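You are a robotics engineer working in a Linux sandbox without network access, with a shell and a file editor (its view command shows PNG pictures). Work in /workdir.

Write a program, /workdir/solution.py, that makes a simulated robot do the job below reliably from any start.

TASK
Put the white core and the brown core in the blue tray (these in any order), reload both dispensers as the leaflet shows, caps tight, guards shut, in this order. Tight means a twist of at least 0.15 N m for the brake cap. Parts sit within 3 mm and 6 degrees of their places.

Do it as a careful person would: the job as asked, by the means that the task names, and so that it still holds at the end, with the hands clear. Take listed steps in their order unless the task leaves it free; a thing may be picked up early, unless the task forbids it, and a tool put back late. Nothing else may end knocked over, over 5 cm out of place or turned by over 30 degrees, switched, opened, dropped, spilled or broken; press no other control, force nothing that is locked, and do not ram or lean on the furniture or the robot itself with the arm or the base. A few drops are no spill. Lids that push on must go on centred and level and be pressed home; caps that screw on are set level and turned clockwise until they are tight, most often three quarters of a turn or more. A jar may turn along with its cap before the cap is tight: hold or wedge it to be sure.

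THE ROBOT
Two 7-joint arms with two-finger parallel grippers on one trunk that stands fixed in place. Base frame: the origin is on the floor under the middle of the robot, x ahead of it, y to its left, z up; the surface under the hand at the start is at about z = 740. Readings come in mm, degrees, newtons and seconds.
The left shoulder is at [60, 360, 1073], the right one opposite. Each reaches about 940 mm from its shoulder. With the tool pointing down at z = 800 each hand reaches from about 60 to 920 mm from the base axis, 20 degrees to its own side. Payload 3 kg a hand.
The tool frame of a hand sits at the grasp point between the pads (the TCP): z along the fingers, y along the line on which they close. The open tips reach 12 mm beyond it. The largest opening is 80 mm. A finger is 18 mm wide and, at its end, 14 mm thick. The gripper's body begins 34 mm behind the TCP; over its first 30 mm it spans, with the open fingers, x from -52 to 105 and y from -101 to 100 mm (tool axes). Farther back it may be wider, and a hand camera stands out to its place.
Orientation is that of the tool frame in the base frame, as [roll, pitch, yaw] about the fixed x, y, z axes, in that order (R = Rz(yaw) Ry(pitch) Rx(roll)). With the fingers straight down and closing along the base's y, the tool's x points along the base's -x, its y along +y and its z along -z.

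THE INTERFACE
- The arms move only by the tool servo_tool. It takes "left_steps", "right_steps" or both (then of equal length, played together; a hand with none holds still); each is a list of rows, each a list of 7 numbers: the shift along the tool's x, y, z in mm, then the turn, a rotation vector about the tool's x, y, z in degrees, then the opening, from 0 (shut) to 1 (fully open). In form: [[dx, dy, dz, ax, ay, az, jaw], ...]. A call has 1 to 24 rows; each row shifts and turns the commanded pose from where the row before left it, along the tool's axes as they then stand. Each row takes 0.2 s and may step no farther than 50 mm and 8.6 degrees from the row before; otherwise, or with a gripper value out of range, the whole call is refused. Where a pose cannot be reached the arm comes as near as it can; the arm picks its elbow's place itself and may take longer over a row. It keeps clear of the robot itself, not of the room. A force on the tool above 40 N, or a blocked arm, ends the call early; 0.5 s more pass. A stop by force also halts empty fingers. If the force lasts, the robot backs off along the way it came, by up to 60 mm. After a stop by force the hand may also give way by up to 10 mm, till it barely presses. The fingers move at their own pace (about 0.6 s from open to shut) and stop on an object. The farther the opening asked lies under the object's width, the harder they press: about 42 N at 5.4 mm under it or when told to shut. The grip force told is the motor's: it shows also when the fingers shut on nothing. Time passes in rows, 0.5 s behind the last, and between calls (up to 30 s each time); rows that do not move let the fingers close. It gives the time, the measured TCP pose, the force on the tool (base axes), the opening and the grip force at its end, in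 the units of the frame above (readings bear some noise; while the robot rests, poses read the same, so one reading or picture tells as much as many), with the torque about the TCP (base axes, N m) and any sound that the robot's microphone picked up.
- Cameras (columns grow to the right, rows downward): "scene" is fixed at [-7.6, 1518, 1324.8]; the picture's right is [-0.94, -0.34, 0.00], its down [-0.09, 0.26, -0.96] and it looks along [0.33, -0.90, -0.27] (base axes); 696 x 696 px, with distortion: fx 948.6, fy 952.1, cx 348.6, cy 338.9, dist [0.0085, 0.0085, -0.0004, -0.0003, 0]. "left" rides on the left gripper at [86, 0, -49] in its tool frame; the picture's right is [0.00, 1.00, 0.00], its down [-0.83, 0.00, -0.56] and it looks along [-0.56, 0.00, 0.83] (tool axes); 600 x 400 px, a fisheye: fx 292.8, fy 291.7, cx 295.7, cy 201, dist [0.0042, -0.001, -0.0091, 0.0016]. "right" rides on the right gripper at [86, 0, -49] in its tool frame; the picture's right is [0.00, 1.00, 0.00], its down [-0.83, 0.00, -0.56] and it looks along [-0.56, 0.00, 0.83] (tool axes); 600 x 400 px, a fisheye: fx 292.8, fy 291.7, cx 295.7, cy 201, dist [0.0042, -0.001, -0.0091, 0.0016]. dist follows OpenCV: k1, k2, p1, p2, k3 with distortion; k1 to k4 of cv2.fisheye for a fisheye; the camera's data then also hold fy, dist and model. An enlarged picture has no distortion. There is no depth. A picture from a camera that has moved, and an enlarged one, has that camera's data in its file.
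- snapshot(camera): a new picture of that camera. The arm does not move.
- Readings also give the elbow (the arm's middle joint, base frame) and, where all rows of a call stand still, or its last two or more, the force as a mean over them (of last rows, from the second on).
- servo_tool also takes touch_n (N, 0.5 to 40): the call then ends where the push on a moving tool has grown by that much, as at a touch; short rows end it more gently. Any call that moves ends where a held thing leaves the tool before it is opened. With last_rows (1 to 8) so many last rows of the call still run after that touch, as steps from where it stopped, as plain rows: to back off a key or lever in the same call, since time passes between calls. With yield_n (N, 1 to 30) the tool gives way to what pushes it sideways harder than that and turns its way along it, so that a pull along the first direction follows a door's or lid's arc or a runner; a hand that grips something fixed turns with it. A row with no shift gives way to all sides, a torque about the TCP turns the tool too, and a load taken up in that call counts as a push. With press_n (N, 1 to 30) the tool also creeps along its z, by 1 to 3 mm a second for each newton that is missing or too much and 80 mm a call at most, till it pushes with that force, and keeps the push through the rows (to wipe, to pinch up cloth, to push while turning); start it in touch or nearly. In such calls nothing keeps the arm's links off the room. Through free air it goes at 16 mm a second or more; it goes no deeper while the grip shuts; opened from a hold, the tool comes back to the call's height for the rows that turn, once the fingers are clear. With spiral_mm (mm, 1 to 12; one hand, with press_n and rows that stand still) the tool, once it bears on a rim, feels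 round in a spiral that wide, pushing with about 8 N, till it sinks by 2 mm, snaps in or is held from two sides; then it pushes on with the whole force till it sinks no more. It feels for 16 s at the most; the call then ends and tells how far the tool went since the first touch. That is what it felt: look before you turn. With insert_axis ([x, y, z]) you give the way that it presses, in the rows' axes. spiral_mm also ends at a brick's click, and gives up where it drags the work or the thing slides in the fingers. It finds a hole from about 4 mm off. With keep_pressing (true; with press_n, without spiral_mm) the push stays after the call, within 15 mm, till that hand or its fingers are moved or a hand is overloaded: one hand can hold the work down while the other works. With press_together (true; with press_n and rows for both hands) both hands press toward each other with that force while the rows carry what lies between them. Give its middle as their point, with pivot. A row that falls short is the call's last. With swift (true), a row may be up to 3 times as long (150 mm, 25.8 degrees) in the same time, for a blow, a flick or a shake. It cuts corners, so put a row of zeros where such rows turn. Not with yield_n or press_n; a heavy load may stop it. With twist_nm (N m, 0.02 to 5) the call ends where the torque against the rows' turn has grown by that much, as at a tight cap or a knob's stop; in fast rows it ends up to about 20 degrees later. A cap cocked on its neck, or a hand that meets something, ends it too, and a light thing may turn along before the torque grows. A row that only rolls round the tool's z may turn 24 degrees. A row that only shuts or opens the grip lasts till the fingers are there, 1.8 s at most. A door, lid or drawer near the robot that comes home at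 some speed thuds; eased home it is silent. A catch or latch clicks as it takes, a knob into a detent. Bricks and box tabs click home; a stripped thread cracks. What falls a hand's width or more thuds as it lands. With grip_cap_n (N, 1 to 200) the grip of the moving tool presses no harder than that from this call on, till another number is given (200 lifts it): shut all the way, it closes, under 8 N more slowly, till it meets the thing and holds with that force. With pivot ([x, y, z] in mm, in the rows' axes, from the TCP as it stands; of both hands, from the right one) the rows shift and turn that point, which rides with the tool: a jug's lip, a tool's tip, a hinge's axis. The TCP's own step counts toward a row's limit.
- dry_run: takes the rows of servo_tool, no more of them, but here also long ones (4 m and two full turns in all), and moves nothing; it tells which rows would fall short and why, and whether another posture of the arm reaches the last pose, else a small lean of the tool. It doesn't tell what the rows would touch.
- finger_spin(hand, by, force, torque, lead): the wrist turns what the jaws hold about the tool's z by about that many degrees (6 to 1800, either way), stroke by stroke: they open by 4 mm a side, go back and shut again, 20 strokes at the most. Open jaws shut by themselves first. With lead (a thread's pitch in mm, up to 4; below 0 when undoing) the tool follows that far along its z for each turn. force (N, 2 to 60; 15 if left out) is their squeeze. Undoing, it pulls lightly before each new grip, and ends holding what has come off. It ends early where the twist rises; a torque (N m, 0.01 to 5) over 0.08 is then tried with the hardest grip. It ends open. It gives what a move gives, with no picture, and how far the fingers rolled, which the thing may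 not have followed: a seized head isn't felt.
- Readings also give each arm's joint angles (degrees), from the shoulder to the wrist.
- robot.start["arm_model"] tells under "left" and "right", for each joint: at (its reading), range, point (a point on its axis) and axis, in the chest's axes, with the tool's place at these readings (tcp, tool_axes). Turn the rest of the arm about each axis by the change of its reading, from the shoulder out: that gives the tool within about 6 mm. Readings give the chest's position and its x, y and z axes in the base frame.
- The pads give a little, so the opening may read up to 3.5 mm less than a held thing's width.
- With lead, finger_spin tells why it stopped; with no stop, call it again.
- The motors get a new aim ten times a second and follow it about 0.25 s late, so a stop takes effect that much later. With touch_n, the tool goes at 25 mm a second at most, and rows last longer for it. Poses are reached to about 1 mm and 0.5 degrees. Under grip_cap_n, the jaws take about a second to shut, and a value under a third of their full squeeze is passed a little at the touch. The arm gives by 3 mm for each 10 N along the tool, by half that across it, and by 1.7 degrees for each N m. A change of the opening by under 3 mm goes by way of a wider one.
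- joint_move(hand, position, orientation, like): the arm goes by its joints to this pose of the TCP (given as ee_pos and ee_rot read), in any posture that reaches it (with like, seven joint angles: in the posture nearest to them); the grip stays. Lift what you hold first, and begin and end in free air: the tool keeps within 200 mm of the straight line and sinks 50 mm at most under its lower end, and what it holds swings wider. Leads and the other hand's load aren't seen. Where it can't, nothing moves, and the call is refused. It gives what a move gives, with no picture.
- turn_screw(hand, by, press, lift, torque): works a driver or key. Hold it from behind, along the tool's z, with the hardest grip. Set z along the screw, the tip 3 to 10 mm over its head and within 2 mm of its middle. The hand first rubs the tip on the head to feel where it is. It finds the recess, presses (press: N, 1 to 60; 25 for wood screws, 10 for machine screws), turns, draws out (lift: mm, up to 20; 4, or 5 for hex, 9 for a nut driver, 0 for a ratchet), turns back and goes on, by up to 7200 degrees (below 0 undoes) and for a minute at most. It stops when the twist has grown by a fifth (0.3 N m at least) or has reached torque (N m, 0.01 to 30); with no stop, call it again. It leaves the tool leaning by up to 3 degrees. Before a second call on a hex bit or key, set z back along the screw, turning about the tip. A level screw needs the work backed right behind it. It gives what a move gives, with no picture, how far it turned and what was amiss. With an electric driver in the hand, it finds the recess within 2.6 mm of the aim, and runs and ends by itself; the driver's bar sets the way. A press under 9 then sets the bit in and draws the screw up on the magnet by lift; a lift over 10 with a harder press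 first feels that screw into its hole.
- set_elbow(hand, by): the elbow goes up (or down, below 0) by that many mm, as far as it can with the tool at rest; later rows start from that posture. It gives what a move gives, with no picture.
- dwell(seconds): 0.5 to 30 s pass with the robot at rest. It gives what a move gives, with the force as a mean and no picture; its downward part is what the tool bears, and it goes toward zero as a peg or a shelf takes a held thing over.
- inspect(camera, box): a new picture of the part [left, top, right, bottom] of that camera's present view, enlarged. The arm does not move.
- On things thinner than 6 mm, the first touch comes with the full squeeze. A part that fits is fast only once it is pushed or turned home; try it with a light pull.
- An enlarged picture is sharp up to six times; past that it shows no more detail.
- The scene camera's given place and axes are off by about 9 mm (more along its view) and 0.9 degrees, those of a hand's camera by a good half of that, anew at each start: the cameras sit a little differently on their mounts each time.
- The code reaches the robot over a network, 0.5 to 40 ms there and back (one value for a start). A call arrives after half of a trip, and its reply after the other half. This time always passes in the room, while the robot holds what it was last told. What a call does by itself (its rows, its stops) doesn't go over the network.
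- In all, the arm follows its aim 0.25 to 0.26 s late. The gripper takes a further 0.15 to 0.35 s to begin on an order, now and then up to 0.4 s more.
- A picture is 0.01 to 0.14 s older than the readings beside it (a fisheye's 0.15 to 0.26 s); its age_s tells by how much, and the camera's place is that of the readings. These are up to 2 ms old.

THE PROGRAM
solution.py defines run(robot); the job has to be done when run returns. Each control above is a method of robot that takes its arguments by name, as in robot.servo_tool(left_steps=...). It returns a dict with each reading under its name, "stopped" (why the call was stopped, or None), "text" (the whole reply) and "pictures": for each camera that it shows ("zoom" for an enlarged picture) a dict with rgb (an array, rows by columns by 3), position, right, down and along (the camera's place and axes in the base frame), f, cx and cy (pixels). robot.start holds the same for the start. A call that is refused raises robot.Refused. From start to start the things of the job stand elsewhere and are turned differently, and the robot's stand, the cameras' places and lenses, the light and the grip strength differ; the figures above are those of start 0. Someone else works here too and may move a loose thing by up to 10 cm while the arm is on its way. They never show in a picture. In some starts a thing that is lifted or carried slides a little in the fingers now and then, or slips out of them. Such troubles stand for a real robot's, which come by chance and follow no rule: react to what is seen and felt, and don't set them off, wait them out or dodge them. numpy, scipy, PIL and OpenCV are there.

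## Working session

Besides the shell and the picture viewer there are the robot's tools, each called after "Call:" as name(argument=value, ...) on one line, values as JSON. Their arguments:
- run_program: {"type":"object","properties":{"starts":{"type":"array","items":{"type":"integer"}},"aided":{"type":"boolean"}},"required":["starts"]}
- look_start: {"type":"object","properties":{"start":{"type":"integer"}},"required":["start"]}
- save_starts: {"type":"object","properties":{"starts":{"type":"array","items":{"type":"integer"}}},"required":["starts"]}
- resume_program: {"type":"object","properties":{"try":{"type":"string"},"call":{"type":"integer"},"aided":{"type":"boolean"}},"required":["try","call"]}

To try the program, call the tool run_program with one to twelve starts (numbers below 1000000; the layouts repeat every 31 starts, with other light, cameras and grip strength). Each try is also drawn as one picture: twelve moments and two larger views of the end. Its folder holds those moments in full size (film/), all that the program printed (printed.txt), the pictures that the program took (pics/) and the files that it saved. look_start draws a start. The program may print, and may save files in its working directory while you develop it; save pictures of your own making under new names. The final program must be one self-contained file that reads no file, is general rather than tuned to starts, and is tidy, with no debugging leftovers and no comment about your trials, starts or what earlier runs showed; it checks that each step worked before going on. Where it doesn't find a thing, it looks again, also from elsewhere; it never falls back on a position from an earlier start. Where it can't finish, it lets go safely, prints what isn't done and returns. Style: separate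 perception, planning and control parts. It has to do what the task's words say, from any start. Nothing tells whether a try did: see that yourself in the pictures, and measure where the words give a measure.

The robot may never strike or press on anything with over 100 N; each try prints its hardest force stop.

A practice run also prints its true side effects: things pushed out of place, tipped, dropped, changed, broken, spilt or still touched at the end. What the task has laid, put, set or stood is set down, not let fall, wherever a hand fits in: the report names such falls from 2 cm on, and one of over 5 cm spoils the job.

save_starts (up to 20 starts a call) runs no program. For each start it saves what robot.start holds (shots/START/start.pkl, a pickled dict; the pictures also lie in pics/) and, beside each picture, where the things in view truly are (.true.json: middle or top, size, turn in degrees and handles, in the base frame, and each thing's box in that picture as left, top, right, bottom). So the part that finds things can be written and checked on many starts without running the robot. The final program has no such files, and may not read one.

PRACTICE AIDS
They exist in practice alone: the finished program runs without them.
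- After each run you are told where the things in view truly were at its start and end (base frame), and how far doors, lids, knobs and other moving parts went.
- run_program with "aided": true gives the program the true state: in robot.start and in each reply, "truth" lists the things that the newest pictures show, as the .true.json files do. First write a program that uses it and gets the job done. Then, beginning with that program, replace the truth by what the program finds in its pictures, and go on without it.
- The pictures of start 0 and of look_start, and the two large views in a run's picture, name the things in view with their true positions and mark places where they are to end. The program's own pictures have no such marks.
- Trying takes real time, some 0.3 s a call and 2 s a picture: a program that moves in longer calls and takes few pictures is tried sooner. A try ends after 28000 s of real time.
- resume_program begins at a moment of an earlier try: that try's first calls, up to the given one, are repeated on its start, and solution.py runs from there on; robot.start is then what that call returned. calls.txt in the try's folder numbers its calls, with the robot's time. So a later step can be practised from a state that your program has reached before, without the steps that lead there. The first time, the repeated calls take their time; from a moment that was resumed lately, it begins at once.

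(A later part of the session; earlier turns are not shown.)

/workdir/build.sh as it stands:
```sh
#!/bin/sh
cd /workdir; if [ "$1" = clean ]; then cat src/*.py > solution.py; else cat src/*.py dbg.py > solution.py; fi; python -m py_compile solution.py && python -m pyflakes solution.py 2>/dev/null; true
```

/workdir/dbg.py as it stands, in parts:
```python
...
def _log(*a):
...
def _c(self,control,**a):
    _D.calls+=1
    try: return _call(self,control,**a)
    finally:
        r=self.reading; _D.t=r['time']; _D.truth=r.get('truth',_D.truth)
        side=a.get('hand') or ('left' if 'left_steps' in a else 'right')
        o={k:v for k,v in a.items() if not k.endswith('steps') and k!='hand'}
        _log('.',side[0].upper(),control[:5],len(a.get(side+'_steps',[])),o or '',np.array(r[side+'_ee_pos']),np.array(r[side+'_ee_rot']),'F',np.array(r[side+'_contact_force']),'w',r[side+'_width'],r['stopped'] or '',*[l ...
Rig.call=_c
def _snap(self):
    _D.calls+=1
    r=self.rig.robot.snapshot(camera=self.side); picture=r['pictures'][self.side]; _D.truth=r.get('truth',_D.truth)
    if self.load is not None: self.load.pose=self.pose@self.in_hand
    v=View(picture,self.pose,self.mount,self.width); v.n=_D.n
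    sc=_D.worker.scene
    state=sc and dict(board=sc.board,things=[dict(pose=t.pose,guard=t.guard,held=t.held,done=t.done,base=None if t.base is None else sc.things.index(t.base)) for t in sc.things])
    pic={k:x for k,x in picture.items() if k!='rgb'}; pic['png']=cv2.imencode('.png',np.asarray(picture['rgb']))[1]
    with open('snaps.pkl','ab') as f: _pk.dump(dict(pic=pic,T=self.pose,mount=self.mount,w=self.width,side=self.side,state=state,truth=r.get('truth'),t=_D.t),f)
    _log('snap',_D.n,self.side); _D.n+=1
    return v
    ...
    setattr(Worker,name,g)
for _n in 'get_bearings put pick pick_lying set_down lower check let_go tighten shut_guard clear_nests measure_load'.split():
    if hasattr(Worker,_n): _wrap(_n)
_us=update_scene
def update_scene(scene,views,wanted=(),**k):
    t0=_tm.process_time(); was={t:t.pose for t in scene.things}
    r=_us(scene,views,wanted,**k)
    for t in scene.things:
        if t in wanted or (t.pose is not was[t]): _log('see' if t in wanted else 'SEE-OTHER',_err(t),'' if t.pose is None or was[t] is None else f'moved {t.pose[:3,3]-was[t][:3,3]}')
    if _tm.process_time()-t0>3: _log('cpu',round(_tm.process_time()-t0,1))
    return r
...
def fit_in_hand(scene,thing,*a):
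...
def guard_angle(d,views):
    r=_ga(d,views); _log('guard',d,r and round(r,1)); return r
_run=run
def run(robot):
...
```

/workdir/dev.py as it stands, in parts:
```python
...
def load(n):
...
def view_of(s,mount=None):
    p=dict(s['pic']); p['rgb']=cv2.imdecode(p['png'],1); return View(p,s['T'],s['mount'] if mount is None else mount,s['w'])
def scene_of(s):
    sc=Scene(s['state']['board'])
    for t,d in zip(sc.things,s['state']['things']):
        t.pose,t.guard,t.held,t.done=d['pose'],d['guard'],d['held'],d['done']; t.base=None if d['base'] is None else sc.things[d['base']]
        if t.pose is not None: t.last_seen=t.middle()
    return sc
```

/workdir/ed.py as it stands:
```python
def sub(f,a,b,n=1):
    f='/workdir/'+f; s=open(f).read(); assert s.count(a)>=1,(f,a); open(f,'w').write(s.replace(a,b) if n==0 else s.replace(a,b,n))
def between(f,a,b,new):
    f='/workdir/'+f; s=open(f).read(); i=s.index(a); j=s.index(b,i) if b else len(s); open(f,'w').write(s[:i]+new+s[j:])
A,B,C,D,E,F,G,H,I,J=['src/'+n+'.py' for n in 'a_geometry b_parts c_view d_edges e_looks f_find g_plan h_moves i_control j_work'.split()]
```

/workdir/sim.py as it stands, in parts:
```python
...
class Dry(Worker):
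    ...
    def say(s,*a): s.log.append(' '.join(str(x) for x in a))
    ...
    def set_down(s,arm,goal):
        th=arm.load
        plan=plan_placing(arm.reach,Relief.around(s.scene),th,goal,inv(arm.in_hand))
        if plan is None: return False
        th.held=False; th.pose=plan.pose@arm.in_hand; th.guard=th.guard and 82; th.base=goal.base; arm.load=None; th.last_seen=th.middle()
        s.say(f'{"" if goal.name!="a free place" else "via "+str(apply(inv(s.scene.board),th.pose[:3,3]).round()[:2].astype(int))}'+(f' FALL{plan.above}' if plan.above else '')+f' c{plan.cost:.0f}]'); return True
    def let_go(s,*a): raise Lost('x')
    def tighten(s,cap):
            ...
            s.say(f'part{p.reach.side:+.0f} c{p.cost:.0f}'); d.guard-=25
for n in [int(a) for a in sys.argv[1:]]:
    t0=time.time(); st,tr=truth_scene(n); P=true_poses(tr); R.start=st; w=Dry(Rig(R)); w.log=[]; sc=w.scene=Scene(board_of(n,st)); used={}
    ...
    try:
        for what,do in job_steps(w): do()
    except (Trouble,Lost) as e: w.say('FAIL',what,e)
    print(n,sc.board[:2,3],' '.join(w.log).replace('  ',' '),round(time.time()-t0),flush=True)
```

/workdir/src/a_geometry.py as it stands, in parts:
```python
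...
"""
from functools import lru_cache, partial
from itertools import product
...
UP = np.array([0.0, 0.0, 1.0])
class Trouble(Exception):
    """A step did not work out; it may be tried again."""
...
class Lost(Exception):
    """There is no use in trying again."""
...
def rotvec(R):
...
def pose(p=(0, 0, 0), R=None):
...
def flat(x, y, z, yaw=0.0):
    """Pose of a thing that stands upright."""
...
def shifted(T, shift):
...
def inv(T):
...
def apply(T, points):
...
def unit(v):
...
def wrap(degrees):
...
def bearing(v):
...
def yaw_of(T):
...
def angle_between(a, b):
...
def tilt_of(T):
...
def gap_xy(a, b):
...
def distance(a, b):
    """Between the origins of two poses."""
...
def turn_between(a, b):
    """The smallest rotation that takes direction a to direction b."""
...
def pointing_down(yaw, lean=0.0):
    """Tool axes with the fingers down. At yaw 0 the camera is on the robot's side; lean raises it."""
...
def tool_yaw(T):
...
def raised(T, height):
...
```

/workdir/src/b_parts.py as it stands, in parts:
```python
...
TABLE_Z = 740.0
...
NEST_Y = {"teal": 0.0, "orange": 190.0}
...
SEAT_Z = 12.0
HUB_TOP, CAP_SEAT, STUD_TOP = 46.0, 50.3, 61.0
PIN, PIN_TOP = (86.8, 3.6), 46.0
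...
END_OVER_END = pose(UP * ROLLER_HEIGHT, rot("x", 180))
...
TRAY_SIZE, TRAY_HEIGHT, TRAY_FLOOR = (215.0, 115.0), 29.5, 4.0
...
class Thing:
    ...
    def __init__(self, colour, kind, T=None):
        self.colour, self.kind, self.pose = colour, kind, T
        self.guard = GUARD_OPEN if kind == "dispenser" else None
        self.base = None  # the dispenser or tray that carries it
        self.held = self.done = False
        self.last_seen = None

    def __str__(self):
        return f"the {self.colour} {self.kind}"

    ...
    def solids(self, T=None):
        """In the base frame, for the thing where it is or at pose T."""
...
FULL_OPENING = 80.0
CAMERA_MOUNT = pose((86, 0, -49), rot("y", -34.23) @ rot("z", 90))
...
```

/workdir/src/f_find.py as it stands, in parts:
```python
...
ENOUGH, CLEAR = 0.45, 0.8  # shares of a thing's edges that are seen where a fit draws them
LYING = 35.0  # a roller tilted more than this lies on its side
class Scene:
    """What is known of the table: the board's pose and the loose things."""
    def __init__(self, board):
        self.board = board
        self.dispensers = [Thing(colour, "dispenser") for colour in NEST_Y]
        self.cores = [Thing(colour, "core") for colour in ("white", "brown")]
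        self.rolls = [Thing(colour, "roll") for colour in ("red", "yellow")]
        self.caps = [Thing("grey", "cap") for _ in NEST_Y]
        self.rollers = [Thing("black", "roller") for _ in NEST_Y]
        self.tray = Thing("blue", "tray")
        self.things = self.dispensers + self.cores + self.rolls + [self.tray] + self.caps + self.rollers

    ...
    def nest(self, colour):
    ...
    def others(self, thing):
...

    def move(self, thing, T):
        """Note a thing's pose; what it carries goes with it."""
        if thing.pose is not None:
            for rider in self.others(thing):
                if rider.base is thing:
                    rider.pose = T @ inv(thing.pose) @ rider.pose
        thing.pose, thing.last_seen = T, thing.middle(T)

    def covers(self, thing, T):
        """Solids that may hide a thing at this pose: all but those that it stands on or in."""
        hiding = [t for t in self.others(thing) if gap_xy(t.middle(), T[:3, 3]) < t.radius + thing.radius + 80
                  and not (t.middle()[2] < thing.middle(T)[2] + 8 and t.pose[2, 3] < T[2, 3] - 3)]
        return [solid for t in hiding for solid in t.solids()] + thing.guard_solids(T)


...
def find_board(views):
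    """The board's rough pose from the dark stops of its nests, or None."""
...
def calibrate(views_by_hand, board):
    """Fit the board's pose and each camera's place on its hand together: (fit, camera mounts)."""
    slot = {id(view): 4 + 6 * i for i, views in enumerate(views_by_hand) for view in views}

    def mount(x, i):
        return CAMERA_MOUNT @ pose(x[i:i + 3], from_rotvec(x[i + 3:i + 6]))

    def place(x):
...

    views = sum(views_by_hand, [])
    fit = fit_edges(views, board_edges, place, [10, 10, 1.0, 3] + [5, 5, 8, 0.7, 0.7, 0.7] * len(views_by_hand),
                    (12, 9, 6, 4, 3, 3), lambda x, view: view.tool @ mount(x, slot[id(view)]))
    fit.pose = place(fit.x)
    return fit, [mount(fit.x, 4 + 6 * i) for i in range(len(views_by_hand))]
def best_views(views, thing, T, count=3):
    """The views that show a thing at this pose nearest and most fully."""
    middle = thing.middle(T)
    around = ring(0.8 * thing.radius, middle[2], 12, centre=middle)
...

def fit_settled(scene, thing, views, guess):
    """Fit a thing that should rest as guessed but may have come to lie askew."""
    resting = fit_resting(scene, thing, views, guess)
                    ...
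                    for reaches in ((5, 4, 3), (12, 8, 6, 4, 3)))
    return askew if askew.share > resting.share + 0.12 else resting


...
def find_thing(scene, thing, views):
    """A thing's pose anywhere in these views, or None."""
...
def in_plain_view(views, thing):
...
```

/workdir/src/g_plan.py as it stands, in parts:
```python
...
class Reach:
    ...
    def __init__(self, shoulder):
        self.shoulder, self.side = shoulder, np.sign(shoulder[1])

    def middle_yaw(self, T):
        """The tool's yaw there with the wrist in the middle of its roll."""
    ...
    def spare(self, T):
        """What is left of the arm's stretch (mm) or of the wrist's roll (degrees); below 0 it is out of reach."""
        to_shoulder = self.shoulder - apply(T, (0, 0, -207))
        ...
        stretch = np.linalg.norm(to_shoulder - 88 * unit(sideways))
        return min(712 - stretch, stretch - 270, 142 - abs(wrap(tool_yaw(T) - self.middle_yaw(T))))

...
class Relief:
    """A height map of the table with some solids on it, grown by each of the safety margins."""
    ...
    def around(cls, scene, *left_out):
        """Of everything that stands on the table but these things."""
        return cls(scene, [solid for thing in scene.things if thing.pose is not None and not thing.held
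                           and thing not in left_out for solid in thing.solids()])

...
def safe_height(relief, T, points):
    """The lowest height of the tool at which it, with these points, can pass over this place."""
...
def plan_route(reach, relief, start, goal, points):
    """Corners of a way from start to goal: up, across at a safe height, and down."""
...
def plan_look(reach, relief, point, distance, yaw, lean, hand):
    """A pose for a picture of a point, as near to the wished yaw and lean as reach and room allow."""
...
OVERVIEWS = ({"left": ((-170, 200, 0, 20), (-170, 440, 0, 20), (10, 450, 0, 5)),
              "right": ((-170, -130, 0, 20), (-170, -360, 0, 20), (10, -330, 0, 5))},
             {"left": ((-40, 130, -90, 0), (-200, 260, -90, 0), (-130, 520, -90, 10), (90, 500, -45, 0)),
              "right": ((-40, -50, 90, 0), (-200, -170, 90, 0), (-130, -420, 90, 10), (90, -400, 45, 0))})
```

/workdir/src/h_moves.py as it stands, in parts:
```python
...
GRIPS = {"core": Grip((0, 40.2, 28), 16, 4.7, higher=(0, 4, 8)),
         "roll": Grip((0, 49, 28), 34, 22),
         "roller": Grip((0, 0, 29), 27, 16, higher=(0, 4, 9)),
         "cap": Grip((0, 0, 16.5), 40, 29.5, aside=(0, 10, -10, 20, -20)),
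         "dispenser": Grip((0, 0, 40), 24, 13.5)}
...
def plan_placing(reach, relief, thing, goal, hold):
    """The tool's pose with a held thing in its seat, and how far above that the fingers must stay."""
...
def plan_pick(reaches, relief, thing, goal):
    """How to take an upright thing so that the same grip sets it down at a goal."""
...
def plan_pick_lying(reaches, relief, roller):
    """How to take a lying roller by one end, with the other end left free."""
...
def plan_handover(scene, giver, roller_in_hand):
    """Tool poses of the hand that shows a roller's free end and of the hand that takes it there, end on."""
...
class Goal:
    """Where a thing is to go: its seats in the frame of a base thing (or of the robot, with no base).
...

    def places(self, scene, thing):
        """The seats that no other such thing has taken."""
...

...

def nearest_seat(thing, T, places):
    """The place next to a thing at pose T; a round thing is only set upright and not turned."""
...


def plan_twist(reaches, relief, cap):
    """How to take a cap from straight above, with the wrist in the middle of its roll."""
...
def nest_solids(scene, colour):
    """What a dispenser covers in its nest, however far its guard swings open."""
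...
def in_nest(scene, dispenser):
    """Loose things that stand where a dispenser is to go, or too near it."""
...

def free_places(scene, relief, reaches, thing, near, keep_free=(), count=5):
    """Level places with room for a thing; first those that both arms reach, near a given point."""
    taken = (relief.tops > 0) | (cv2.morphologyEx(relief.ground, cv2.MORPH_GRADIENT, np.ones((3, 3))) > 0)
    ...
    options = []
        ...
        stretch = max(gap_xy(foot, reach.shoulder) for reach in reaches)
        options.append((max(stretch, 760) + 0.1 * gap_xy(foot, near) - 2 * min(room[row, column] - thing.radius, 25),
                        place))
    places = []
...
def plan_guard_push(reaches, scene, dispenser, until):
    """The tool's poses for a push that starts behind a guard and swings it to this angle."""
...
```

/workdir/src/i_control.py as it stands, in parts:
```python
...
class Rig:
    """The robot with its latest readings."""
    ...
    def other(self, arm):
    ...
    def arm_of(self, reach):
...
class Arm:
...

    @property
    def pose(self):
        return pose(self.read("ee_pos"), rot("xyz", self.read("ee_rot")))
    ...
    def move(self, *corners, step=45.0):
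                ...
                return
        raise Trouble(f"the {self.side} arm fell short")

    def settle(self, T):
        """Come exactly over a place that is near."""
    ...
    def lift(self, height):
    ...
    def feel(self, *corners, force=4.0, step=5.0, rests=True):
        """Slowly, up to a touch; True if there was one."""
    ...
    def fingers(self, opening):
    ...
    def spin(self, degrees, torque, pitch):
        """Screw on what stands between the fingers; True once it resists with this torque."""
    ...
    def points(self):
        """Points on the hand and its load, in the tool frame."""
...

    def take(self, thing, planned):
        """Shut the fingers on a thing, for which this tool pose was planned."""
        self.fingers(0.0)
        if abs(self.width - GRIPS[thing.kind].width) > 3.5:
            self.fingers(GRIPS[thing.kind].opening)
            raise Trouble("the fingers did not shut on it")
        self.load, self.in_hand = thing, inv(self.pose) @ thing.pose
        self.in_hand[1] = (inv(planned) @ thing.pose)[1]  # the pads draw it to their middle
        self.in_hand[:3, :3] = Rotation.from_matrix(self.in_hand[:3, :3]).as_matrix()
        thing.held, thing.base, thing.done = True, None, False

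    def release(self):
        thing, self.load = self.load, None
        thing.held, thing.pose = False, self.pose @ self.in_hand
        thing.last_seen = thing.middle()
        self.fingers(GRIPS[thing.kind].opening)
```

```bash
cd /workdir && python - <<'EOF'
from ed import *
# ---- things
between(B,'        self.base = None  # the','    def __str__','''        self.last_pose = T  # kept while the thing is out of sight
        self.base = None  # the dispenser or tray that carries it
        self.goal, self.held = None, False

''')
sub(B,'''    @property
    def round(self):''','''    def motion_since(self, T):
        """The rigid motion that brought the thing from pose T to where it is, less a round thing's spin."""
        if not self.round:
            return self.pose @ inv(T)
        axis = self.pose[:3, 2] * np.sign(self.pose[:3, 2] @ T[:3, 2] + 1e-9)
        return pose(self.middle(), turn_between(T[:3, 2], axis)) @ pose(-self.middle(T))

    @property
    def done(self):
        return self.goal is not None and self.goal.met(self)

    @property
    def round(self):''')
sub(F,'self.things = self.dispensers + self.cores + self.rolls + [self.tray] + self.caps + self.rollers','self.things = self.dispensers + [self.tray] + self.cores + self.rolls + self.caps + self.rollers')
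between(F,'    def move(self, thing, T):','    def covers','''    def riders(self, thing):
        return [t for t in self.others(thing) if t.base is thing]

    def move(self, thing, T):
        """Note a thing's pose; what it carries goes with it."""
        for rider in self.riders(thing):
            self.move(rider, T @ inv(thing.last_pose) @ rider.pose)
        thing.pose = thing.last_pose = T

''')
sub(F,'for i in range(len(views_by_hand))]\ndef best_views','for i in range(len(views_by_hand))]\n\n\ndef best_views')
sub(F,'[10, 10, 1.0, 3]','[10, 10, 0.3, 3]')
sub(F,'return askew if askew.share > resting.share + 0.12 else resting','return askew if askew.share > resting.share + 0.12 and distinct(askew.pose, resting.pose) else resting')
sub(F,'def fit_settled','''def distinct(a, b):
    return angle_between(a[:3, 2], b[:3, 2]) > 3 or abs(a[2, 3] - b[2, 3]) > 3


def fit_settled''')
between(F,'def update_scene',None,'''def update_scene(scene, views, wanted=(), settling=()):
    """Check the things that these views show, and follow those that have moved.

    A wanted thing that the views do not bear out loses its pose; any other keeps it.
    """
    strayed = []
    for thing in scene.things:
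        if thing.held or thing.pose is None:
            continue
        if thing in wanted or (thing.base is None and in_plain_view(views, thing)):
            fitter = fit_settled if thing in settling else fit_resting
            fit = fitter(scene, thing, best_views(views, thing, thing.pose), thing.pose)
            if fit.share < ENOUGH:
                strayed += [thing] * (thing in wanted or not thing.done)
            elif thing in wanted or (fit.share > CLEAR and gap_xy(thing.middle(fit.pose), thing.middle()) > 3):
                scene.move(thing, fit.pose)
    for thing in strayed:
        thing.pose = None
    for thing in scene.things:
        if thing.pose is None and not thing.held and (thing in strayed or thing in wanted):
            found = find_thing(scene, thing, views)
            if found is not None:
                thing.base = None
                scene.move(thing, found)
            elif thing not in wanted:
                thing.pose = thing.last_pose
    for dispenser in scene.dispensers:
        if dispenser.pose is not None and not dispenser.held and in_plain_view(views, dispenser):
            angle = guard_angle(dispenser, best_views(views, dispenser, dispenser.pose))
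            dispenser.guard = dispenser.guard if angle is None else angle
''')
# ---- reach
sub(G,'self.shoulder, self.side = shoulder, np.sign(shoulder[1])','self.shoulder, self.side = shoulder, np.sign(shoulder[1])\n        self.caution = 0.0  # grows where the arm has fallen short')
sub(G,'''        """What is left of the arm's stretch (mm) or of the wrist's roll (degrees); below 0 it is out of reach."""''','''        """What is left of the arm's stretch (mm), swing or wrist roll (degrees); below 0 it is out of reach."""''')
sub(G,'''        return min(712 - stretch, stretch - 270, 142 - abs(wrap(tool_yaw(T) - self.middle_yaw(T))))''','''        swing = 62 - self.side * bearing(-to_shoulder * [1, -1, 1])
        roll = 142 - abs(wrap(tool_yaw(T) - self.middle_yaw(T)))
        return min(713 - stretch, stretch - 270, 2 * swing, roll) - self.caution''')
sub(G,'''        """Of everything that stands on the table but these things."""
        return cls(scene, [solid for thing in scene.things if thing.pose is not None and not thing.held
                           and thing not in left_out for solid in thing.solids()])''','''        """Of everything that stands on the table but these things."""
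        standing = [t for t in scene.things if t.pose is not None and not (t.held or (t.base and t.base.held))]
        return cls(scene, [solid for thing in standing if thing not in left_out for solid in thing.solids()])''')
between(H,'    def places(self, scene, thing):','def nearest_seat','''    def seats_now(self):
        if self.base is None:
            return self.seats
        return [] if self.base.pose is None else [self.base.pose @ seat for seat in self.seats]

    def places(self, scene, thing):
        """The seats that no other such thing has taken."""
        taken = [t.pose[:3, 3] for t in scene.others(thing) if t.kind == thing.kind and t.done]
        return [T for T in self.seats_now() if all(gap_xy(T[:3, 3], p) > thing.radius for p in taken)]

    def met(self, thing):
        P = thing.pose
        if P is None or thing.held or tilt_of(P) > (6 if thing.round else 3):
            return False
        return any(gap_xy(T[:3, 3], P[:3, 3]) <= self.play and abs(T[2, 3] - P[2, 3]) < 5.5
                   and (thing.round or abs(wrap(yaw_of(T) - yaw_of(P))) < 3) for T in self.seats_now())


''')
between(I,'    def take(self',None,'''    def take(self, thing, planned):
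        """Shut the fingers on a thing, for which this tool pose was planned."""
        opening = self.opening
        self.fingers(0.0)
        if abs(self.width - GRIPS[thing.kind].width) > 3.5:
            self.fingers(opening)
            raise Trouble("the fingers did not shut on it")
        self.load, self.in_hand = thing, inv(planned) @ thing.pose
        self.in_hand[[0, 2], 3] = (inv(self.pose) @ thing.pose)[[0, 2], 3]  # along y the pads draw it to their middle
        thing.held, thing.base = True, None

    def release(self):
        thing, self.load = self.load, None
        thing.held = False
        self.fingers(GRIPS[thing.kind].opening)
''')
sub(I,'''        if self.load is not None:
            self.load.pose = self.pose @ self.in_hand
        return View''','''        return View''')
sub(I,'''        raise Trouble(f"the {self.side} arm fell short")''','''        self.reach.caution += 8
        raise Trouble(f"the {self.side} arm fell short")''')
sub('dbg.py','''    if self.load is not None: self.load.pose=self.pose@self.in_hand\n''','')
EOF
cat > src/j_work.py <<'EOF'


# ======================================================================== skills

CAP_TORQUE, CAP_PITCH = 0.3, 1.0
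GUARD_PUSHED, GUARD_SHUT = 4.0, 10.0
# Where to feel for the way in, away from the camera and across it: a picture tells the first less well.
PROBES = ((0, 0), (1.4, 0), (-1.4, 0), (0, 1.4), (0, -1.4), (2.8, 0), (-2.8, 0))


class Worker:
    """Looks, picks, places, screws and pushes with the rig, and keeps the scene up to date."""

    def __init__(self, rig):
        self.rig, self.scene = rig, None
        self.reaches = [arm.reach for arm in rig.arms]

    # ---- getting about

    def go(self, arm, T):
        route = plan_route(arm.reach, Relief.around(self.scene), arm.aim, T, arm.points())
        arm.move(*route, step=45.0 if arm.load is None else 28.0)

    def park(self, arm):
        aside = pose((380, 480 * arm.reach.side, self.scene.table_z + 290), pointing_down(0))
        if distance(arm.pose, aside) > 20:
            self.go(arm, aside)

    def travel(self, arm, T):
        self.park(self.rig.other(arm))
        self.go(arm, T)

    def hover(self, arm, T):
        """Go to a safe height straight over a tool pose."""
        height = safe_height(Relief.around(self.scene), T, arm.points())
        self.travel(arm, raised(T, max(height - T[2, 3], 30)))

    # ---- looking

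    def snapshot(self, arm):
        if arm.load is not None:
            self.scene.move(arm.load, arm.pose @ arm.in_hand)
        return arm.snapshot()

    def look(self, arm, point, span, yaw, lean=10):
        """A list with a view of this point from `span` away, or an empty one if the arm cannot get one."""
        T = plan_look(arm.reach, Relief.around(self.scene), point, span, yaw, lean, arm.points())
        if T is None:
            return []
        self.travel(arm, T)
        return [self.snapshot(arm)]

    def overview(self, arm, spots):
        """Views from high over the arm's side of the table; spots are (x, y, yaw, lean) in the board's frame."""
        views = []
        for x, y, yaw, lean in spots:
            R = pointing_down(yaw, lean)
            T = pose(apply(self.scene.board, (x, y, 320)) - R @ CAMERA_MOUNT[:3, 3], R)
            if arm.reach.spare(T) > 0:
                self.travel(arm, T)
                views.append(self.snapshot(arm))
        return views

    def get_bearings(self):
        """Find the board, fit the cameras' mounts on it, and find the loose things."""
        for x, y in ((520, 190), (620, 170), (420, 260)):
            first = []
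            for arm in self.rig.arms:
                arm.move(pose((x, y * arm.reach.side, TABLE_Z + 280), pointing_down(0)))
                first.append([arm.snapshot()])
            board = find_board(sum(first, []))
            if board is not None:
                break
        else:
            raise Lost("the board with the nests is not to be seen")
        self.scene, wide = Scene(board), []
        for arm, views in zip(self.rig.arms, first):
            side = arm.reach.side
            for yaw, lean in ((-80, 0), (-165, -5), (-45, -20), (0, 20), (60, -5)):
                views += self.look(arm, apply(board, (30, 95 + 25 * side, 0)), 270, yaw * side, lean)
            wide.append(self.overview(arm, OVERVIEWS[0][arm.side]))
        fit, mounts = calibrate(first, board)
        if fit.share < ENOUGH:
            raise Lost("the cameras do not agree on the board")
        self.scene.board = fit.pose
        for arm, mount, views in zip(self.rig.arms, mounts, wide):
            arm.mount = mount
            for view in views:
                view.pose = view.tool @ mount
        update_scene(self.scene, sum(first + wide, []), self.scene.things)

    def nearer_arm(self, point):
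        holding = [arm for arm in self.rig.arms if arm.load is not None]
        return min(holding or self.rig.arms, key=lambda arm: gap_xy(arm.reach.shoulder, point))

    def search(self, thing):
        """Find a thing that is not known: about where it was last, then all over the table."""
        if thing.pose is None and thing.last_pose is not None:
            point = np.array([*thing.middle(thing.last_pose)[:2], self.scene.table_z + 20])
            arm = self.nearer_arm(point)
            if arm.load is None:
                arm.opening = FULL_OPENING
            middle = arm.reach.middle_yaw(pose(point, pointing_down(0)))
            views = sum((self.look(arm, point, 290, middle + turn) for turn in (-100, 0, 100)), [])
            if views:
                update_scene(self.scene, views, [thing])
        for spots in OVERVIEWS:
            if thing.pose is None:
                update_scene(self.scene, sum((self.overview(a, spots[a.side]) for a in self.rig.arms), []), [thing])
        if thing.pose is None:
            raise Lost(f"{thing} is nowhere to be seen")

    def check(self, arm, thing):
        """Look at a thing that has just been handled, and at what carries it."""
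        both = [t for t in (thing, thing.base) if t is not None]
        point = np.mean([t.middle() for t in both], axis=0)
        views = self.look(arm, point, 210, tool_yaw(arm.aim)) or [self.snapshot(arm)]
        update_scene(self.scene, views, both, settling=[thing])

    # ---- picking

    def reach_for(self, thing, plan):
        """Bring the open fingers round a thing after a last look from above; returns the arm and its grip's pose."""
        arm, aside = self.rig.arm_of(plan.reach), pose((0, plan.aside, 0))
        before = {t: t.pose for t in self.scene.things if t.pose is not None}
        arm.opening = plan.opening
        self.hover(arm, plan.pose @ aside)
        update_scene(self.scene, [self.snapshot(arm)], [thing])
        if thing.pose is None or any(gap_xy(t.middle(), t.middle(was)) > 8 for t, was in before.items()):
            raise Trouble("things are not where they were")
        motion = thing.motion_since(before[thing])
        if np.linalg.norm(rotvec(motion[:3, :3])) > 10:
            raise Trouble("it has turned")
        T = motion @ plan.pose @ aside
        arm.settle(raised(T, arm.aim[2, 3] - T[2, 3] - 3))
        if arm.feel(T) and arm.pose[2, 3] > T[2, 3] + 3:
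            raise Trouble("the fingers met something on the way down")
        return arm, motion @ plan.pose

    def pick(self, thing, plan):
        """Take a thing and lift it; returns the arm that holds it."""
        if plan is None:
            raise Trouble("no hand can get at it")
        arm, T = self.reach_for(thing, plan)
        arm.take(thing, T)
        arm.lift(45)
        return arm

    def pick_upright(self, thing, goal):
        """Take a thing with a grip that gets it to its goal, or else to a place from which another grip can."""
        relief = Relief.around(self.scene, thing)
        return self.pick(thing, plan_pick(self.reaches, relief, thing, goal)
                         or plan_pick(self.reaches, relief, thing, self.waiting_place(thing)))

    def pick_lying(self, roller):
        """Take a lying roller with one hand and pass it, end on, to the other."""
        giver = self.pick(roller, plan_pick_lying(self.reaches, Relief.around(self.scene, roller), roller))
        taker = self.rig.other(giver)
        show, take = plan_handover(self.scene, giver.reach, giver.in_hand)
        self.travel(giver, raised(show, 3))
        giver.settle(show)
        taker.opening = GRIPS["roller"].opening + 6
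        self.go(taker, take @ pose((0, 0, -110)))
        taker.move(take @ pose((0, 0, -35)), step=20.0)
        try:
            if taker.feel(take) and distance(taker.pose, take) > 4:
                raise Trouble("the hands did not meet")
            held = giver.pose @ giver.in_hand
            self.scene.move(roller, held @ END_OVER_END if held[:3, 2] @ take[:3, 2] > 0 else held)
            taker.take(roller, take)
        except Trouble:
            taker.move(take @ pose((0, 0, -110)), step=20.0)
            raise
        giver.release()
        roller.held = True
        giver.move(giver.aim @ pose((0, 0, -90)), step=15.0)
        return taker

    # ---- placing

    def waiting_place(self, thing):
        """Somewhere for a thing to stand meanwhile, clear of the nests."""
        nests = [solid for colour in NEST_Y for solid in nest_solids(self.scene, colour)]
        places = free_places(self.scene, Relief.around(self.scene, thing), self.reaches, thing, nests)
        return Goal("a free place", None, places, 0.0, 10.0)

    def measure_load(self, arm, goal):
        """See in one picture how the load sits in the fingers and where its goal is."""
        view = self.snapshot(arm)
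        fit = fit_in_hand(self.scene, arm.load, view)
        if fit.share > ENOUGH:
            arm.in_hand = inv(view.tool) @ fit.pose
            self.scene.move(arm.load, fit.pose)
        if goal.base is not None:
            update_scene(self.scene, [view], [goal.base])
            self.search(goal.base)
            if goal.base.goal is not None and not goal.base.done:
                raise Trouble(f"{goal.base} has left its nest")

    def set_down(self, arm, goal):
        """Seat the arm's load at a goal and let go; False if the arm cannot get it there."""
        thing = arm.load
        for _ in range(3):
            plan = plan_placing(arm.reach, Relief.around(self.scene), thing, goal, inv(arm.in_hand))
            if plan is None:
                return False
            self.hover(arm, plan.pose)
            if arm.feel(raised(plan.pose, goal.entry + 12)):
                arm.lift(15)
            self.measure_load(arm, goal)
            seat = nearest_seat(thing, arm.pose @ arm.in_hand, goal.places(self.scene, thing))
            aim = seat @ inv(arm.in_hand)
            if gap_xy(aim[:3, 3], arm.pose[:3, 3]) < 15 and self.lower(arm, aim, goal, plan.above):
                self.scene.move(thing, seat)
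                thing.base = goal.base
                arm.release()
                arm.lift(40)
                self.check(arm, thing)
                return True
        raise Trouble(f"it does not go into {goal.name}")

    def lower(self, arm, aim, goal, above):
        """Lower the load until it is borne, or as near to that as the fingers have room; True if it got there."""
        def short():
            return arm.pose[2, 3] - aim[2, 3] - above

        across = unit(aim[:3, 1] * [1, 1, 0])
        for away, aside in PROBES if goal.snug else PROBES[:1]:
            T = shifted(aim, away * np.cross(across, UP) + aside * across)
            end = raised(T, above or -7)
            arm.settle(raised(T, goal.entry + 5))
            arm.feel(end, step=4.0)
            if 3 < short() < goal.entry - above - 5:
                arm.feel(end, force=7.0)
            if short() <= 3:
                return True
            arm.move(raised(T, goal.entry + 7), step=10.0)
        return False

    def carry(self, thing, goal):
        """Take a thing to a goal, or to a place from which it can be taken there."""
        arm = self.pick_lying(thing) if tilt_of(thing.pose) > LYING else self.pick_upright(thing, goal)
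        if not (self.set_down(arm, goal) or self.set_down(arm, self.waiting_place(thing))):
            raise Trouble("there is no place for it")

    def empty_hands(self, dropped=False):
        """After trouble: set down what is still held; where that fails, the thing has to be found anew."""
        for arm in self.rig.arms:
            thing = arm.load
            try:
                if thing is not None and not dropped and not self.set_down(arm, self.waiting_place(thing)):
                    raise Trouble("there is no free place")
            except Dropped:
                pass
            except (Trouble, Lost):
                with suppress(Trouble):
                    arm.feel(raised(arm.aim, self.scene.table_z - arm.aim[2, 3]))
            if arm.load is not None:
                self.scene.move(thing, arm.pose @ arm.in_hand)
                arm.release()
                thing.pose = None

    def stand_clear(self):
        self.empty_hands()
        for arm in self.rig.arms:
            self.park(arm)

    # ---- caps and guards

    def tighten(self, cap):
        """Screw a cap on; True once it is tight."""
        plan = plan_twist(self.reaches, Relief.around(self.scene, cap), cap)
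        if plan is None:
            raise Trouble("no hand can turn it")
        arm, _ = self.reach_for(cap, plan)
        tight = any(arm.spin(1080.0, CAP_TORQUE, CAP_PITCH) for _ in range(4))
        arm.lift(40)
        return tight

    def look_at_guard(self, dispenser):
        """True if a new picture shows the guard shut."""
        arm = self.nearer_arm(dispenser.middle())
        views = self.look(arm, apply(dispenser.pose, (55, -45, 30)), 250, tool_yaw(arm.aim)) or [self.snapshot(arm)]
        update_scene(self.scene, views, [dispenser])
        self.search(dispenser)
        angle = guard_angle(dispenser, views)
        dispenser.guard = dispenser.guard if angle is None else angle
        return angle is not None and angle <= GUARD_SHUT

    def push_guard(self, dispenser):
        """Ease a guard shut, or part of the way if one push cannot do it."""
        plan = (plan_guard_push(self.reaches, self.scene, dispenser, GUARD_PUSHED)
                or plan_guard_push(self.reaches, self.scene, dispenser, max(dispenser.guard - 25, GUARD_PUSHED)))
        if plan is None:
            raise Trouble("no hand can get behind the guard")
        arm = self.rig.arm_of(plan.reach)
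        arm.opening = 0.0
        self.hover(arm, plan.poses[0])
        if arm.feel(plan.poses[0]):
            raise Trouble("the fingers met something on the way down")
        arm.feel(*plan.poses[1:], force=6.0, rests=False)
        reached = int(np.argmin([distance(T, arm.pose) for T in plan.poses]))
        arm.move(plan.poses[max(reached - 6, 0)], step=5.0)


# ======================================================================== the job

ROLL_FOR = {"teal": "red", "orange": "yellow"}
GOES = 12  # at one step


class Placing:
    """A step that brings one of some like things to a goal."""

    def __init__(self, name, choice, goal):
        self.name, self.choice, self.goal, self.thing = name, choice, goal, None

    def done(self):
        return self.thing is not None and self.thing.done

    def work(self, worker):
        if self.goal.base is not None:
            worker.search(self.goal.base)
        if self.thing is None:
            seat = self.goal.seats_now()[0]
            self.thing = min((t for t in self.choice if t.goal is None),
                             key=lambda t: np.inf if t.pose is None else distance(t.pose, seat))
            self.thing.goal = self.goal
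        worker.search(self.thing)
        if self.done():
            return
        in_the_way = in_nest(worker.scene, self.thing) if self.thing.kind == "dispenser" else []
        if in_the_way:
            worker.carry(in_the_way[0], worker.waiting_place(in_the_way[0]))
        else:
            worker.carry(self.thing, self.goal)


class Tightening:
    def __init__(self, name, placing):
        self.name, self.placing, self.tight = name, placing, False

    def done(self):
        return self.tight

    def work(self, worker):
        self.tight = worker.tighten(self.placing.thing)


class Shutting:
    def __init__(self, name, dispenser):
        self.name, self.dispenser, self.shut = name, dispenser, False

    def done(self):
        return self.shut

    def work(self, worker):
        self.shut = worker.look_at_guard(self.dispenser)
        if not self.shut and self.dispenser.done:
            worker.push_guard(self.dispenser)


def job_steps(scene):
    """The cores, then the leaflet's steps in their order."""
    def mounting(what, choice, dispenser, place, seat, top, slide=0):
        goal = Goal(f"its place on the {place}", dispenser, [flat(*seat)], top - seat[2], 5, snug=True, slide=slide)
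        return Placing(f"{what} onto {dispenser}", choice, goal)

    tray = Goal("the tray", scene.tray, [flat(x, 0, TRAY_FLOOR) for x in (-48, 48)], TRAY_HEIGHT - TRAY_FLOOR, 12,
                slide=8)
    steps = [Placing(f"{core} into the tray", [core], tray) for core in scene.cores]
    for d in scene.dispensers:
        steps.append(Placing(f"{d} into its nest", [d], Goal("its nest", None, [scene.nest(d.colour)], 9, 5, snug=True)))
    for d in scene.dispensers:
        steps.append(mounting("a roller", scene.rollers, d, "pin", (*PIN, SEAT_Z), PIN_TOP, slide=16))
    for d in scene.dispensers:
        rolls = [roll for roll in scene.rolls if roll.colour == ROLL_FOR[d.colour]]
        steps.append(mounting(rolls[0], rolls, d, "hub", (0, 0, SEAT_Z), HUB_TOP))
    for d in scene.dispensers:
        steps.append(mounting("a cap", scene.caps, d, "stud", (0, 0, CAP_SEAT), STUD_TOP))
        steps.append(Tightening(f"the cap of {d} tight", steps[-1]))
    return steps + [Shutting(f"the guard of {d} shut", d) for d in scene.dispensers]


def work_through(worker, steps):
    """Always work on the first step that is not done, so that one that has come undone is mended."""
    goes, last = Counter(), None
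    while step := next((s for s in steps if not s.done()), None):
        goes[step] += 1
        if goes[step] > GOES:
            raise Lost(f"no success with {step.name}")
        if step is not last:
            print(f"Working on: {step.name}")
            for reach in worker.reaches:
                reach.caution = 0.0
        last = step
        try:
            step.work(worker)
        except Trouble as trouble:
            print(f"Trouble: {trouble}")
            worker.empty_hands(isinstance(trouble, Dropped))


def run(robot):
    worker, steps = Worker(Rig(robot)), []
    try:
        worker.get_bearings()
        steps = job_steps(worker.scene)
        work_through(worker, steps)
        print("All done.")
    except (Trouble, Lost) as trouble:
        print(f"Stopped: {trouble}. Not done:", "; ".join(s.name for s in steps if not s.done()) or "the whole job")
    if worker.scene is not None:
        with suppress(Trouble):
            worker.stand_clear()
EOF
python - <<'EOF'
from ed import *
sub(A,'from functools import','from collections import Counter\nfrom contextlib import suppress\nfrom functools import')
sub(H,'def free_places(scene, relief, reaches, thing, near, keep_free=(), count=5):\n    """Level places with room for a thing; first those that both arms reach, near a given point."""','def free_places(scene, relief, reaches, thing, keep_free, count=5):\n    """Level places with room for a thing; first those that both arms reach, near to where it was."""')
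sub(H,'0.1 * gap_xy(foot, near) - 2 * min(room[row, column] - thing.radius, 25),\n                        place))','0.1 * distance(place, thing.last_pose)\n                        - 2 * min(room[row, column] - thing.radius, 25), place))')
sub('dbg.py',"'get_bearings put pick pick_lying set_down lower check let_go tighten shut_guard clear_nests measure_load'","'get_bearings carry pick pick_lying set_down lower empty_hands tighten push_guard look_at_guard'")
sub('dbg.py',"r['stopped'] or '',","r['stopped'] or '',r['text'].split('time:')[0] if control=='finger_spin' else '',")
sub('dbg.py',"done=t.done,","done=t.done,last=t.last_pose,")
sub('dbg.py',"_run=run","_pr=print\ndef print(*a,**k):\n    if k: return _pr(*a,**k)\n    _log('PRINT',*a)\n    if not str(a[0]).startswith('Working'): _pr(*a)\n_run=run")
sub('dev.py',"t.pose,t.guard,t.held,t.done=d['pose'],d['guard'],d['held'],d['done'];","t.pose,t.guard,t.held=d['pose'],d['guard'],d['held']; t.last_pose=d.get('last',t.pose);")
sub('dev.py',"        if t.pose is not None: t.last_seen=t.middle()\n","")
sub('sim.py',"th.held=False; th.pose=plan.pose@arm.in_hand;","th.held=False; s.scene.move(th,plan.pose@arm.in_hand);")
sub('sim.py'," th.last_seen=th.middle()","")
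between('sim.py',"    def let_go","for n in [int",'''    def empty_hands(s,*a): raise Lost('x')
    def tighten(s,cap):
        p=plan_twist(s.reaches,Relief.around(s.scene,cap),cap); s.say(f'tw{p.reach.side:+.0f} sp{p.reach.spare(p.pose):.0f}'); return True
    def look_at_guard(s,d): return d.guard<=10
    def push_guard(s,d):
        p=plan_guard_push(s.reaches,s.scene,d,4)
        if p: s.say(f'g{p.reach.side:+.0f} c{p.cost:.0f}'); d.guard=4; return
        p=plan_guard_push(s.reaches,s.scene,d,d.guard-25)
        if not p: s.say('NOGUARD',d.guard); d.guard-=6; return
        s.say(f'part{p.reach.side:+.0f} c{p.cost:.0f}'); d.guard-=25
import dev
dev.print=lambda *a,**k: None if str(a[0]).startswith('Working') else __builtins__['print'](*a,**k) if isinstance(__builtins__,dict) else __builtins__.print(*a,**k)
''')
sub('sim.py',"        for what,do in job_steps(w): do()","        work_through(w,job_steps(sc))")
sub('sim.py',"w.say('FAIL',what,e)","w.say('FAIL',e)")
EOF
export OMP_NUM_THREADS=1 OPENBLAS_NUM_THREADS=1; ./build.sh; (python sim.py $(seq 0 15) > o1 2>&1 &  python sim.py $(seq 16 30) > o2 2>&1; wait); cat o1 o2 | sed 's/ c[0-9]\]/]/g; s/ l0//g; s/ l10//g'
```

```text
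0 [ 643. -135.] [R wcor] [R bcor] [R tdis] [L odis] [R brol lying 8 via [-109 249]] [R brol] [L brol] [R rrol] [R yrol] [L gcap] tw-1 sp82 [L gcap] tw+1 sp69 g-1 c1 g-1 c1 8
1 [693.  15.] [R wcor l30 sp1] [R bcor] [L brol via [-15 -85]] [R tdis] [L odis] [L brol] [L brol] [L rrol] [L yrol] [L gcap l20] tw+1 sp67 [L gcap] tw+1 sp96 g-1 c3 g+1 c2 9
2 [743. -85.] [L wcor via [-185 143]] [R wcor] [R bcor] [R brol via [-105 143]] [R tdis] [L odis] [R brol l25 FALL4 c10] [L brol] [R rrol] [L yrol] [L gcap] tw-1 sp63 [L gcap] tw+1 sp70 g-1 c5 g+1 c12 11
3 [743. -85.] [R wcor l25] [R bcor] [R brol via [-105 -49]] [R tdis] [L odis] [R brol l25 FALL4 c10] [R brol via [-105 -49]] [L brol] [R rrol] [L yrol] [L gcap] tw-1 sp63 [L gcap] tw+1 sp70 g-1 c5 g+1 c12 12
4 [543. -85.] [L wcor via [-57 351]] [R wcor] [R bcor] [R tdis] [L odis l20] [R brol] [L brol] [L rrol] [R yrol] [L gcap] tw-1 sp65 [L gcap] tw+1 sp68 g-1 c1 g+1 c1 11
5 [ 593. -135.] [R wcor] [R bcor] [R brol via [-107  81]] [L brol via [-107 137]] [R tdis sp6] [L odis] [R brol] [L brol] [L rrol] [R yrol] [L gcap] tw-1 sp78 [L gcap] tw+1 sp64 g-1 c1 g-1 c1 10
6 [643. -35.] [L wcor via [-189 237]] [R wcor] [R bcor] [L brol via [-13 -91]] [R tdis] [L brol via [-13 101]] [L odis] [R brol] [L brol] [R rrol] [L yrol] [L gcap] tw+1 sp56 [L gcap] tw+1 sp85 g-1 c1 g+1 c1 9
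7 [693.  65.] [L wcor via [-151 -199]] [R wcor] [R bcor] [R tdis sp4] [L brol via [-15 -87]] [L odis] [L brol] [L brol] [L rrol] [L yrol] [L gcap] tw+1 sp74 [L gcap] tw+1 sp105 g-1 c5 g+1 c1 9
8 [693. -35.] [R wcor l30 sp2] [R bcor] [R brol via [-103  69]] [R tdis sp0] [L odis] [R brol] [L brol] [L rrol] [L yrol] [L gcap] tw+1 sp53 [L gcap l20] tw+1 sp88 g-1 c2 g+1 c3 7
9 [693. -85.] [R wcor sp4] [R bcor] [R tdis] [L brol via [-103  71]] [R brol via [-15 103]] [L odis] [R brol] [L brol] [R rrol] [L yrol] [L gcap] tw-1 sp77 [L gcap l20] tw+1 sp80 g-1 c1 g+1 c4 6
10 [693.  15.] [L wcor via [-167 171]] [R wcor] [R bcor] [R brol via [-103  99]] [R tdis] [L odis] [L brol] [R brol lying 3] [L rrol] [L yrol] [L gcap] tw+1 sp67 [L gcap l20] tw+1 sp96 g-1 c3 g+1 c2 8
11 [643. -85.] [L wcor via [-173 295]] [R wcor] [R bcor] [R brol via [-13 103]] [R tdis] [L brol via [-101  71]] [L odis sp8] [R brol] [L brol] [R rrol] [R yrol] [L gcap] tw+1 sp49 [L gcap] tw+1 sp77 g-1 c1 g+1 c1 11
12 [693.  15.] [L wcor via [-183 115]] [R wcor] [R bcor] [L brol via [-103 123]] [R brol via [-15 -85]] [R tdis] [L odis] [L brol] [L brol] [L rrol] [L yrol] [L gcap] tw+1 sp67 [L gcap l20 sp7] tw+1 sp96 g-1 c3 g+1 c2 12
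13 [543. -85.] [R wcor] [R bcor l20] [R tdis l20] [L rrol via [-153 215]] [L odis] [R brol] [L brol] [L rrol] [R yrol] [L gcap] tw-1 sp65 [L gcap] tw+1 sp68 g-1 c1 g+1 c1 9
14 [643. -85.] [R wcor] [R bcor] [R brol via [-133 103]] [R tdis sp0] [L odis] [R brol] [L brol] [L rrol] [R yrol] [L gcap] tw+1 sp49 [L gcap] tw+1 sp77 g-1 c1 g+1 c1 8
15 [693. -85.] [R wcor l30 sp0] [R bcor] [R brol via [-103  87]] [R tdis] [L brol via [-15 103]] [L odis] [R brol] [L brol] [R rrol] [L yrol] [L gcap] tw-1 sp77 [L gcap] tw+1 sp80 g-1 c1 g+1 c4 9
16 [643. -35.] [R wcor sp3] [R bcor] [L brol via [-13 101]] [R brol via [-109 -51]] [R tdis] [L odis] [R brol] [L brol] [L rrol] [L yrol] [L gcap] tw+1 sp56 [L gcap] tw+1 sp85 g-1 c1 g+1 c1 8
17 [743. -35.] [L wcor via [-177 261]] [R wcor] [R bcor l25] [L brol via [-185 245]] [R tdis] [L brol via [-97 61]] [L odis] [L brol l30] [L brol] [R rrol] [L yrol] [L gcap l20] tw-1 sp43 [L gcap] tw+1 sp86 g-1 c6 g+1 c8 13
18 [543. -85.] [R wcor sp9] [R bcor] [R brol via [-97 -57]] [R tdis] [L brol via [ -9 103]] [L odis] [L brol] [R brol] [L rrol] [R yrol] [L gcap] tw-1 sp65 [L gcap] tw+1 sp68 g-1 c1 g+1 c1 7
19 [543. -85.] [R wcor] [R bcor] [R tdis] [L odis] [R brol] [R brol] [L rrol] [R yrol] [L gcap] tw-1 sp65 [L gcap] tw+1 sp68 g-1 c1 g+1 c1 7
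20 [693. -35.] [L wcor via [-167 309]] [R wcor] [R bcor] [L brol via [-15 101]] [R tdis] [L odis] [R brol] [L brol] [R rrol] [L yrol] [L gcap l30 sp0] tw+1 sp53 [L gcap] tw+1 sp88 g-1 c2 g+1 c3 7
21 [793. -85.] [R wcor] [R bcor l25] [R tdis] [L brol via [-99 87]] [L odis] [R brol l25 FALL16 c20] [L brol l30] [R rrol] [L yrol] [L gcap l30] tw-1 sp17 [L gcap] tw+1 sp23 g-1 c14 NOGUARD 82 NOGUARD 76 NOGUARD 70 part-1 c25 g-1 c13 27
22 [643. -85.] [R wcor l20 sp1] [R bcor] [L brol via [-109  63]] [R tdis] [L odis] [R brol] [R brol l20] [L rrol] [R yrol] [L gcap] tw+1 sp49 [L gcap] tw+1 sp77 g-1 c1 g+1 c1 10
23 [643. -85.] [R wcor sp8] [R bcor] [L brol via [-109  47]] [R tdis] [L odis] [R brol] [L brol l30 sp5] [L rrol] [R yrol] [L gcap] tw+1 sp49 [L gcap] tw+1 sp77 g-1 c1 g+1 c1 6
24 [643. -35.] [R wcor l40 sp1] [R bcor] [R brol via [-109 -195]] [R tdis] [L odis] [R brol] [L brol] [L rrol] [L yrol] [L gcap] tw+1 sp56 [L gcap] tw+1 sp85 g-1 c1 g+1 c1 6
25 [693.  15.] [L wcor via [-175 291]] [R wcor] [R bcor] [R tdis] [L brol via [-15 -85]] [L brol via [-95 83]] [L odis] [L brol] [L brol] [L rrol] [L yrol] [L gcap] tw+1 sp67 [L gcap l35 sp5] tw+1 sp97 g-1 c3 g+1 c2 10
26 [643. -85.] [R wcor l20 sp2] [R bcor] [R brol via [-109  71]] [R tdis] [L odis sp4] [R brol] [R brol l20] [R rrol] [R yrol] [L gcap] tw+1 sp49 [L gcap l20] tw+1 sp77 g-1 c1 g+1 c1 9
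27 [ 593. -135.] [R wcor] [R bcor] [R brol via [-11 105]] [R brol via [-99 89]] [R tdis] [L odis] [R brol] [R brol] [R rrol] [R yrol] [L gcap] tw-1 sp78 [L gcap] tw+1 sp64 g-1 c1 g-1 c1 8
28 [ 593. -135.] [R wcor sp7] [R bcor] [R brol via [-107 129]] [R tdis] [L odis] [R brol] [L brol] [L rrol] [R yrol] [L gcap] tw-1 sp78 [L gcap] tw+1 sp64 g-1 c1 g-1 c1 8
29 [643. -35.] [L wcor via [-181 141]] [R wcor] [R bcor] [L brol via [-109 133]] [R tdis] [L brol via [-13 101]] [L odis sp9] [R brol] [L brol] [L rrol] [L yrol] [L gcap] tw+1 sp56 [L gcap] tw+1 sp85 g-1 c1 g+1 c1 10
30 [643. -85.] [R wcor l25 sp10] [R bcor] [R tdis] [L odis] [R brol l22 lying 6 via [-101 -57]] [R brol] [R brol l20] [R rrol] [L yrol] [L gcap] tw+1 sp49 [L gcap l30 as20 sp5] tw+1 sp77 g-1 c1 g+1 c1 8
```

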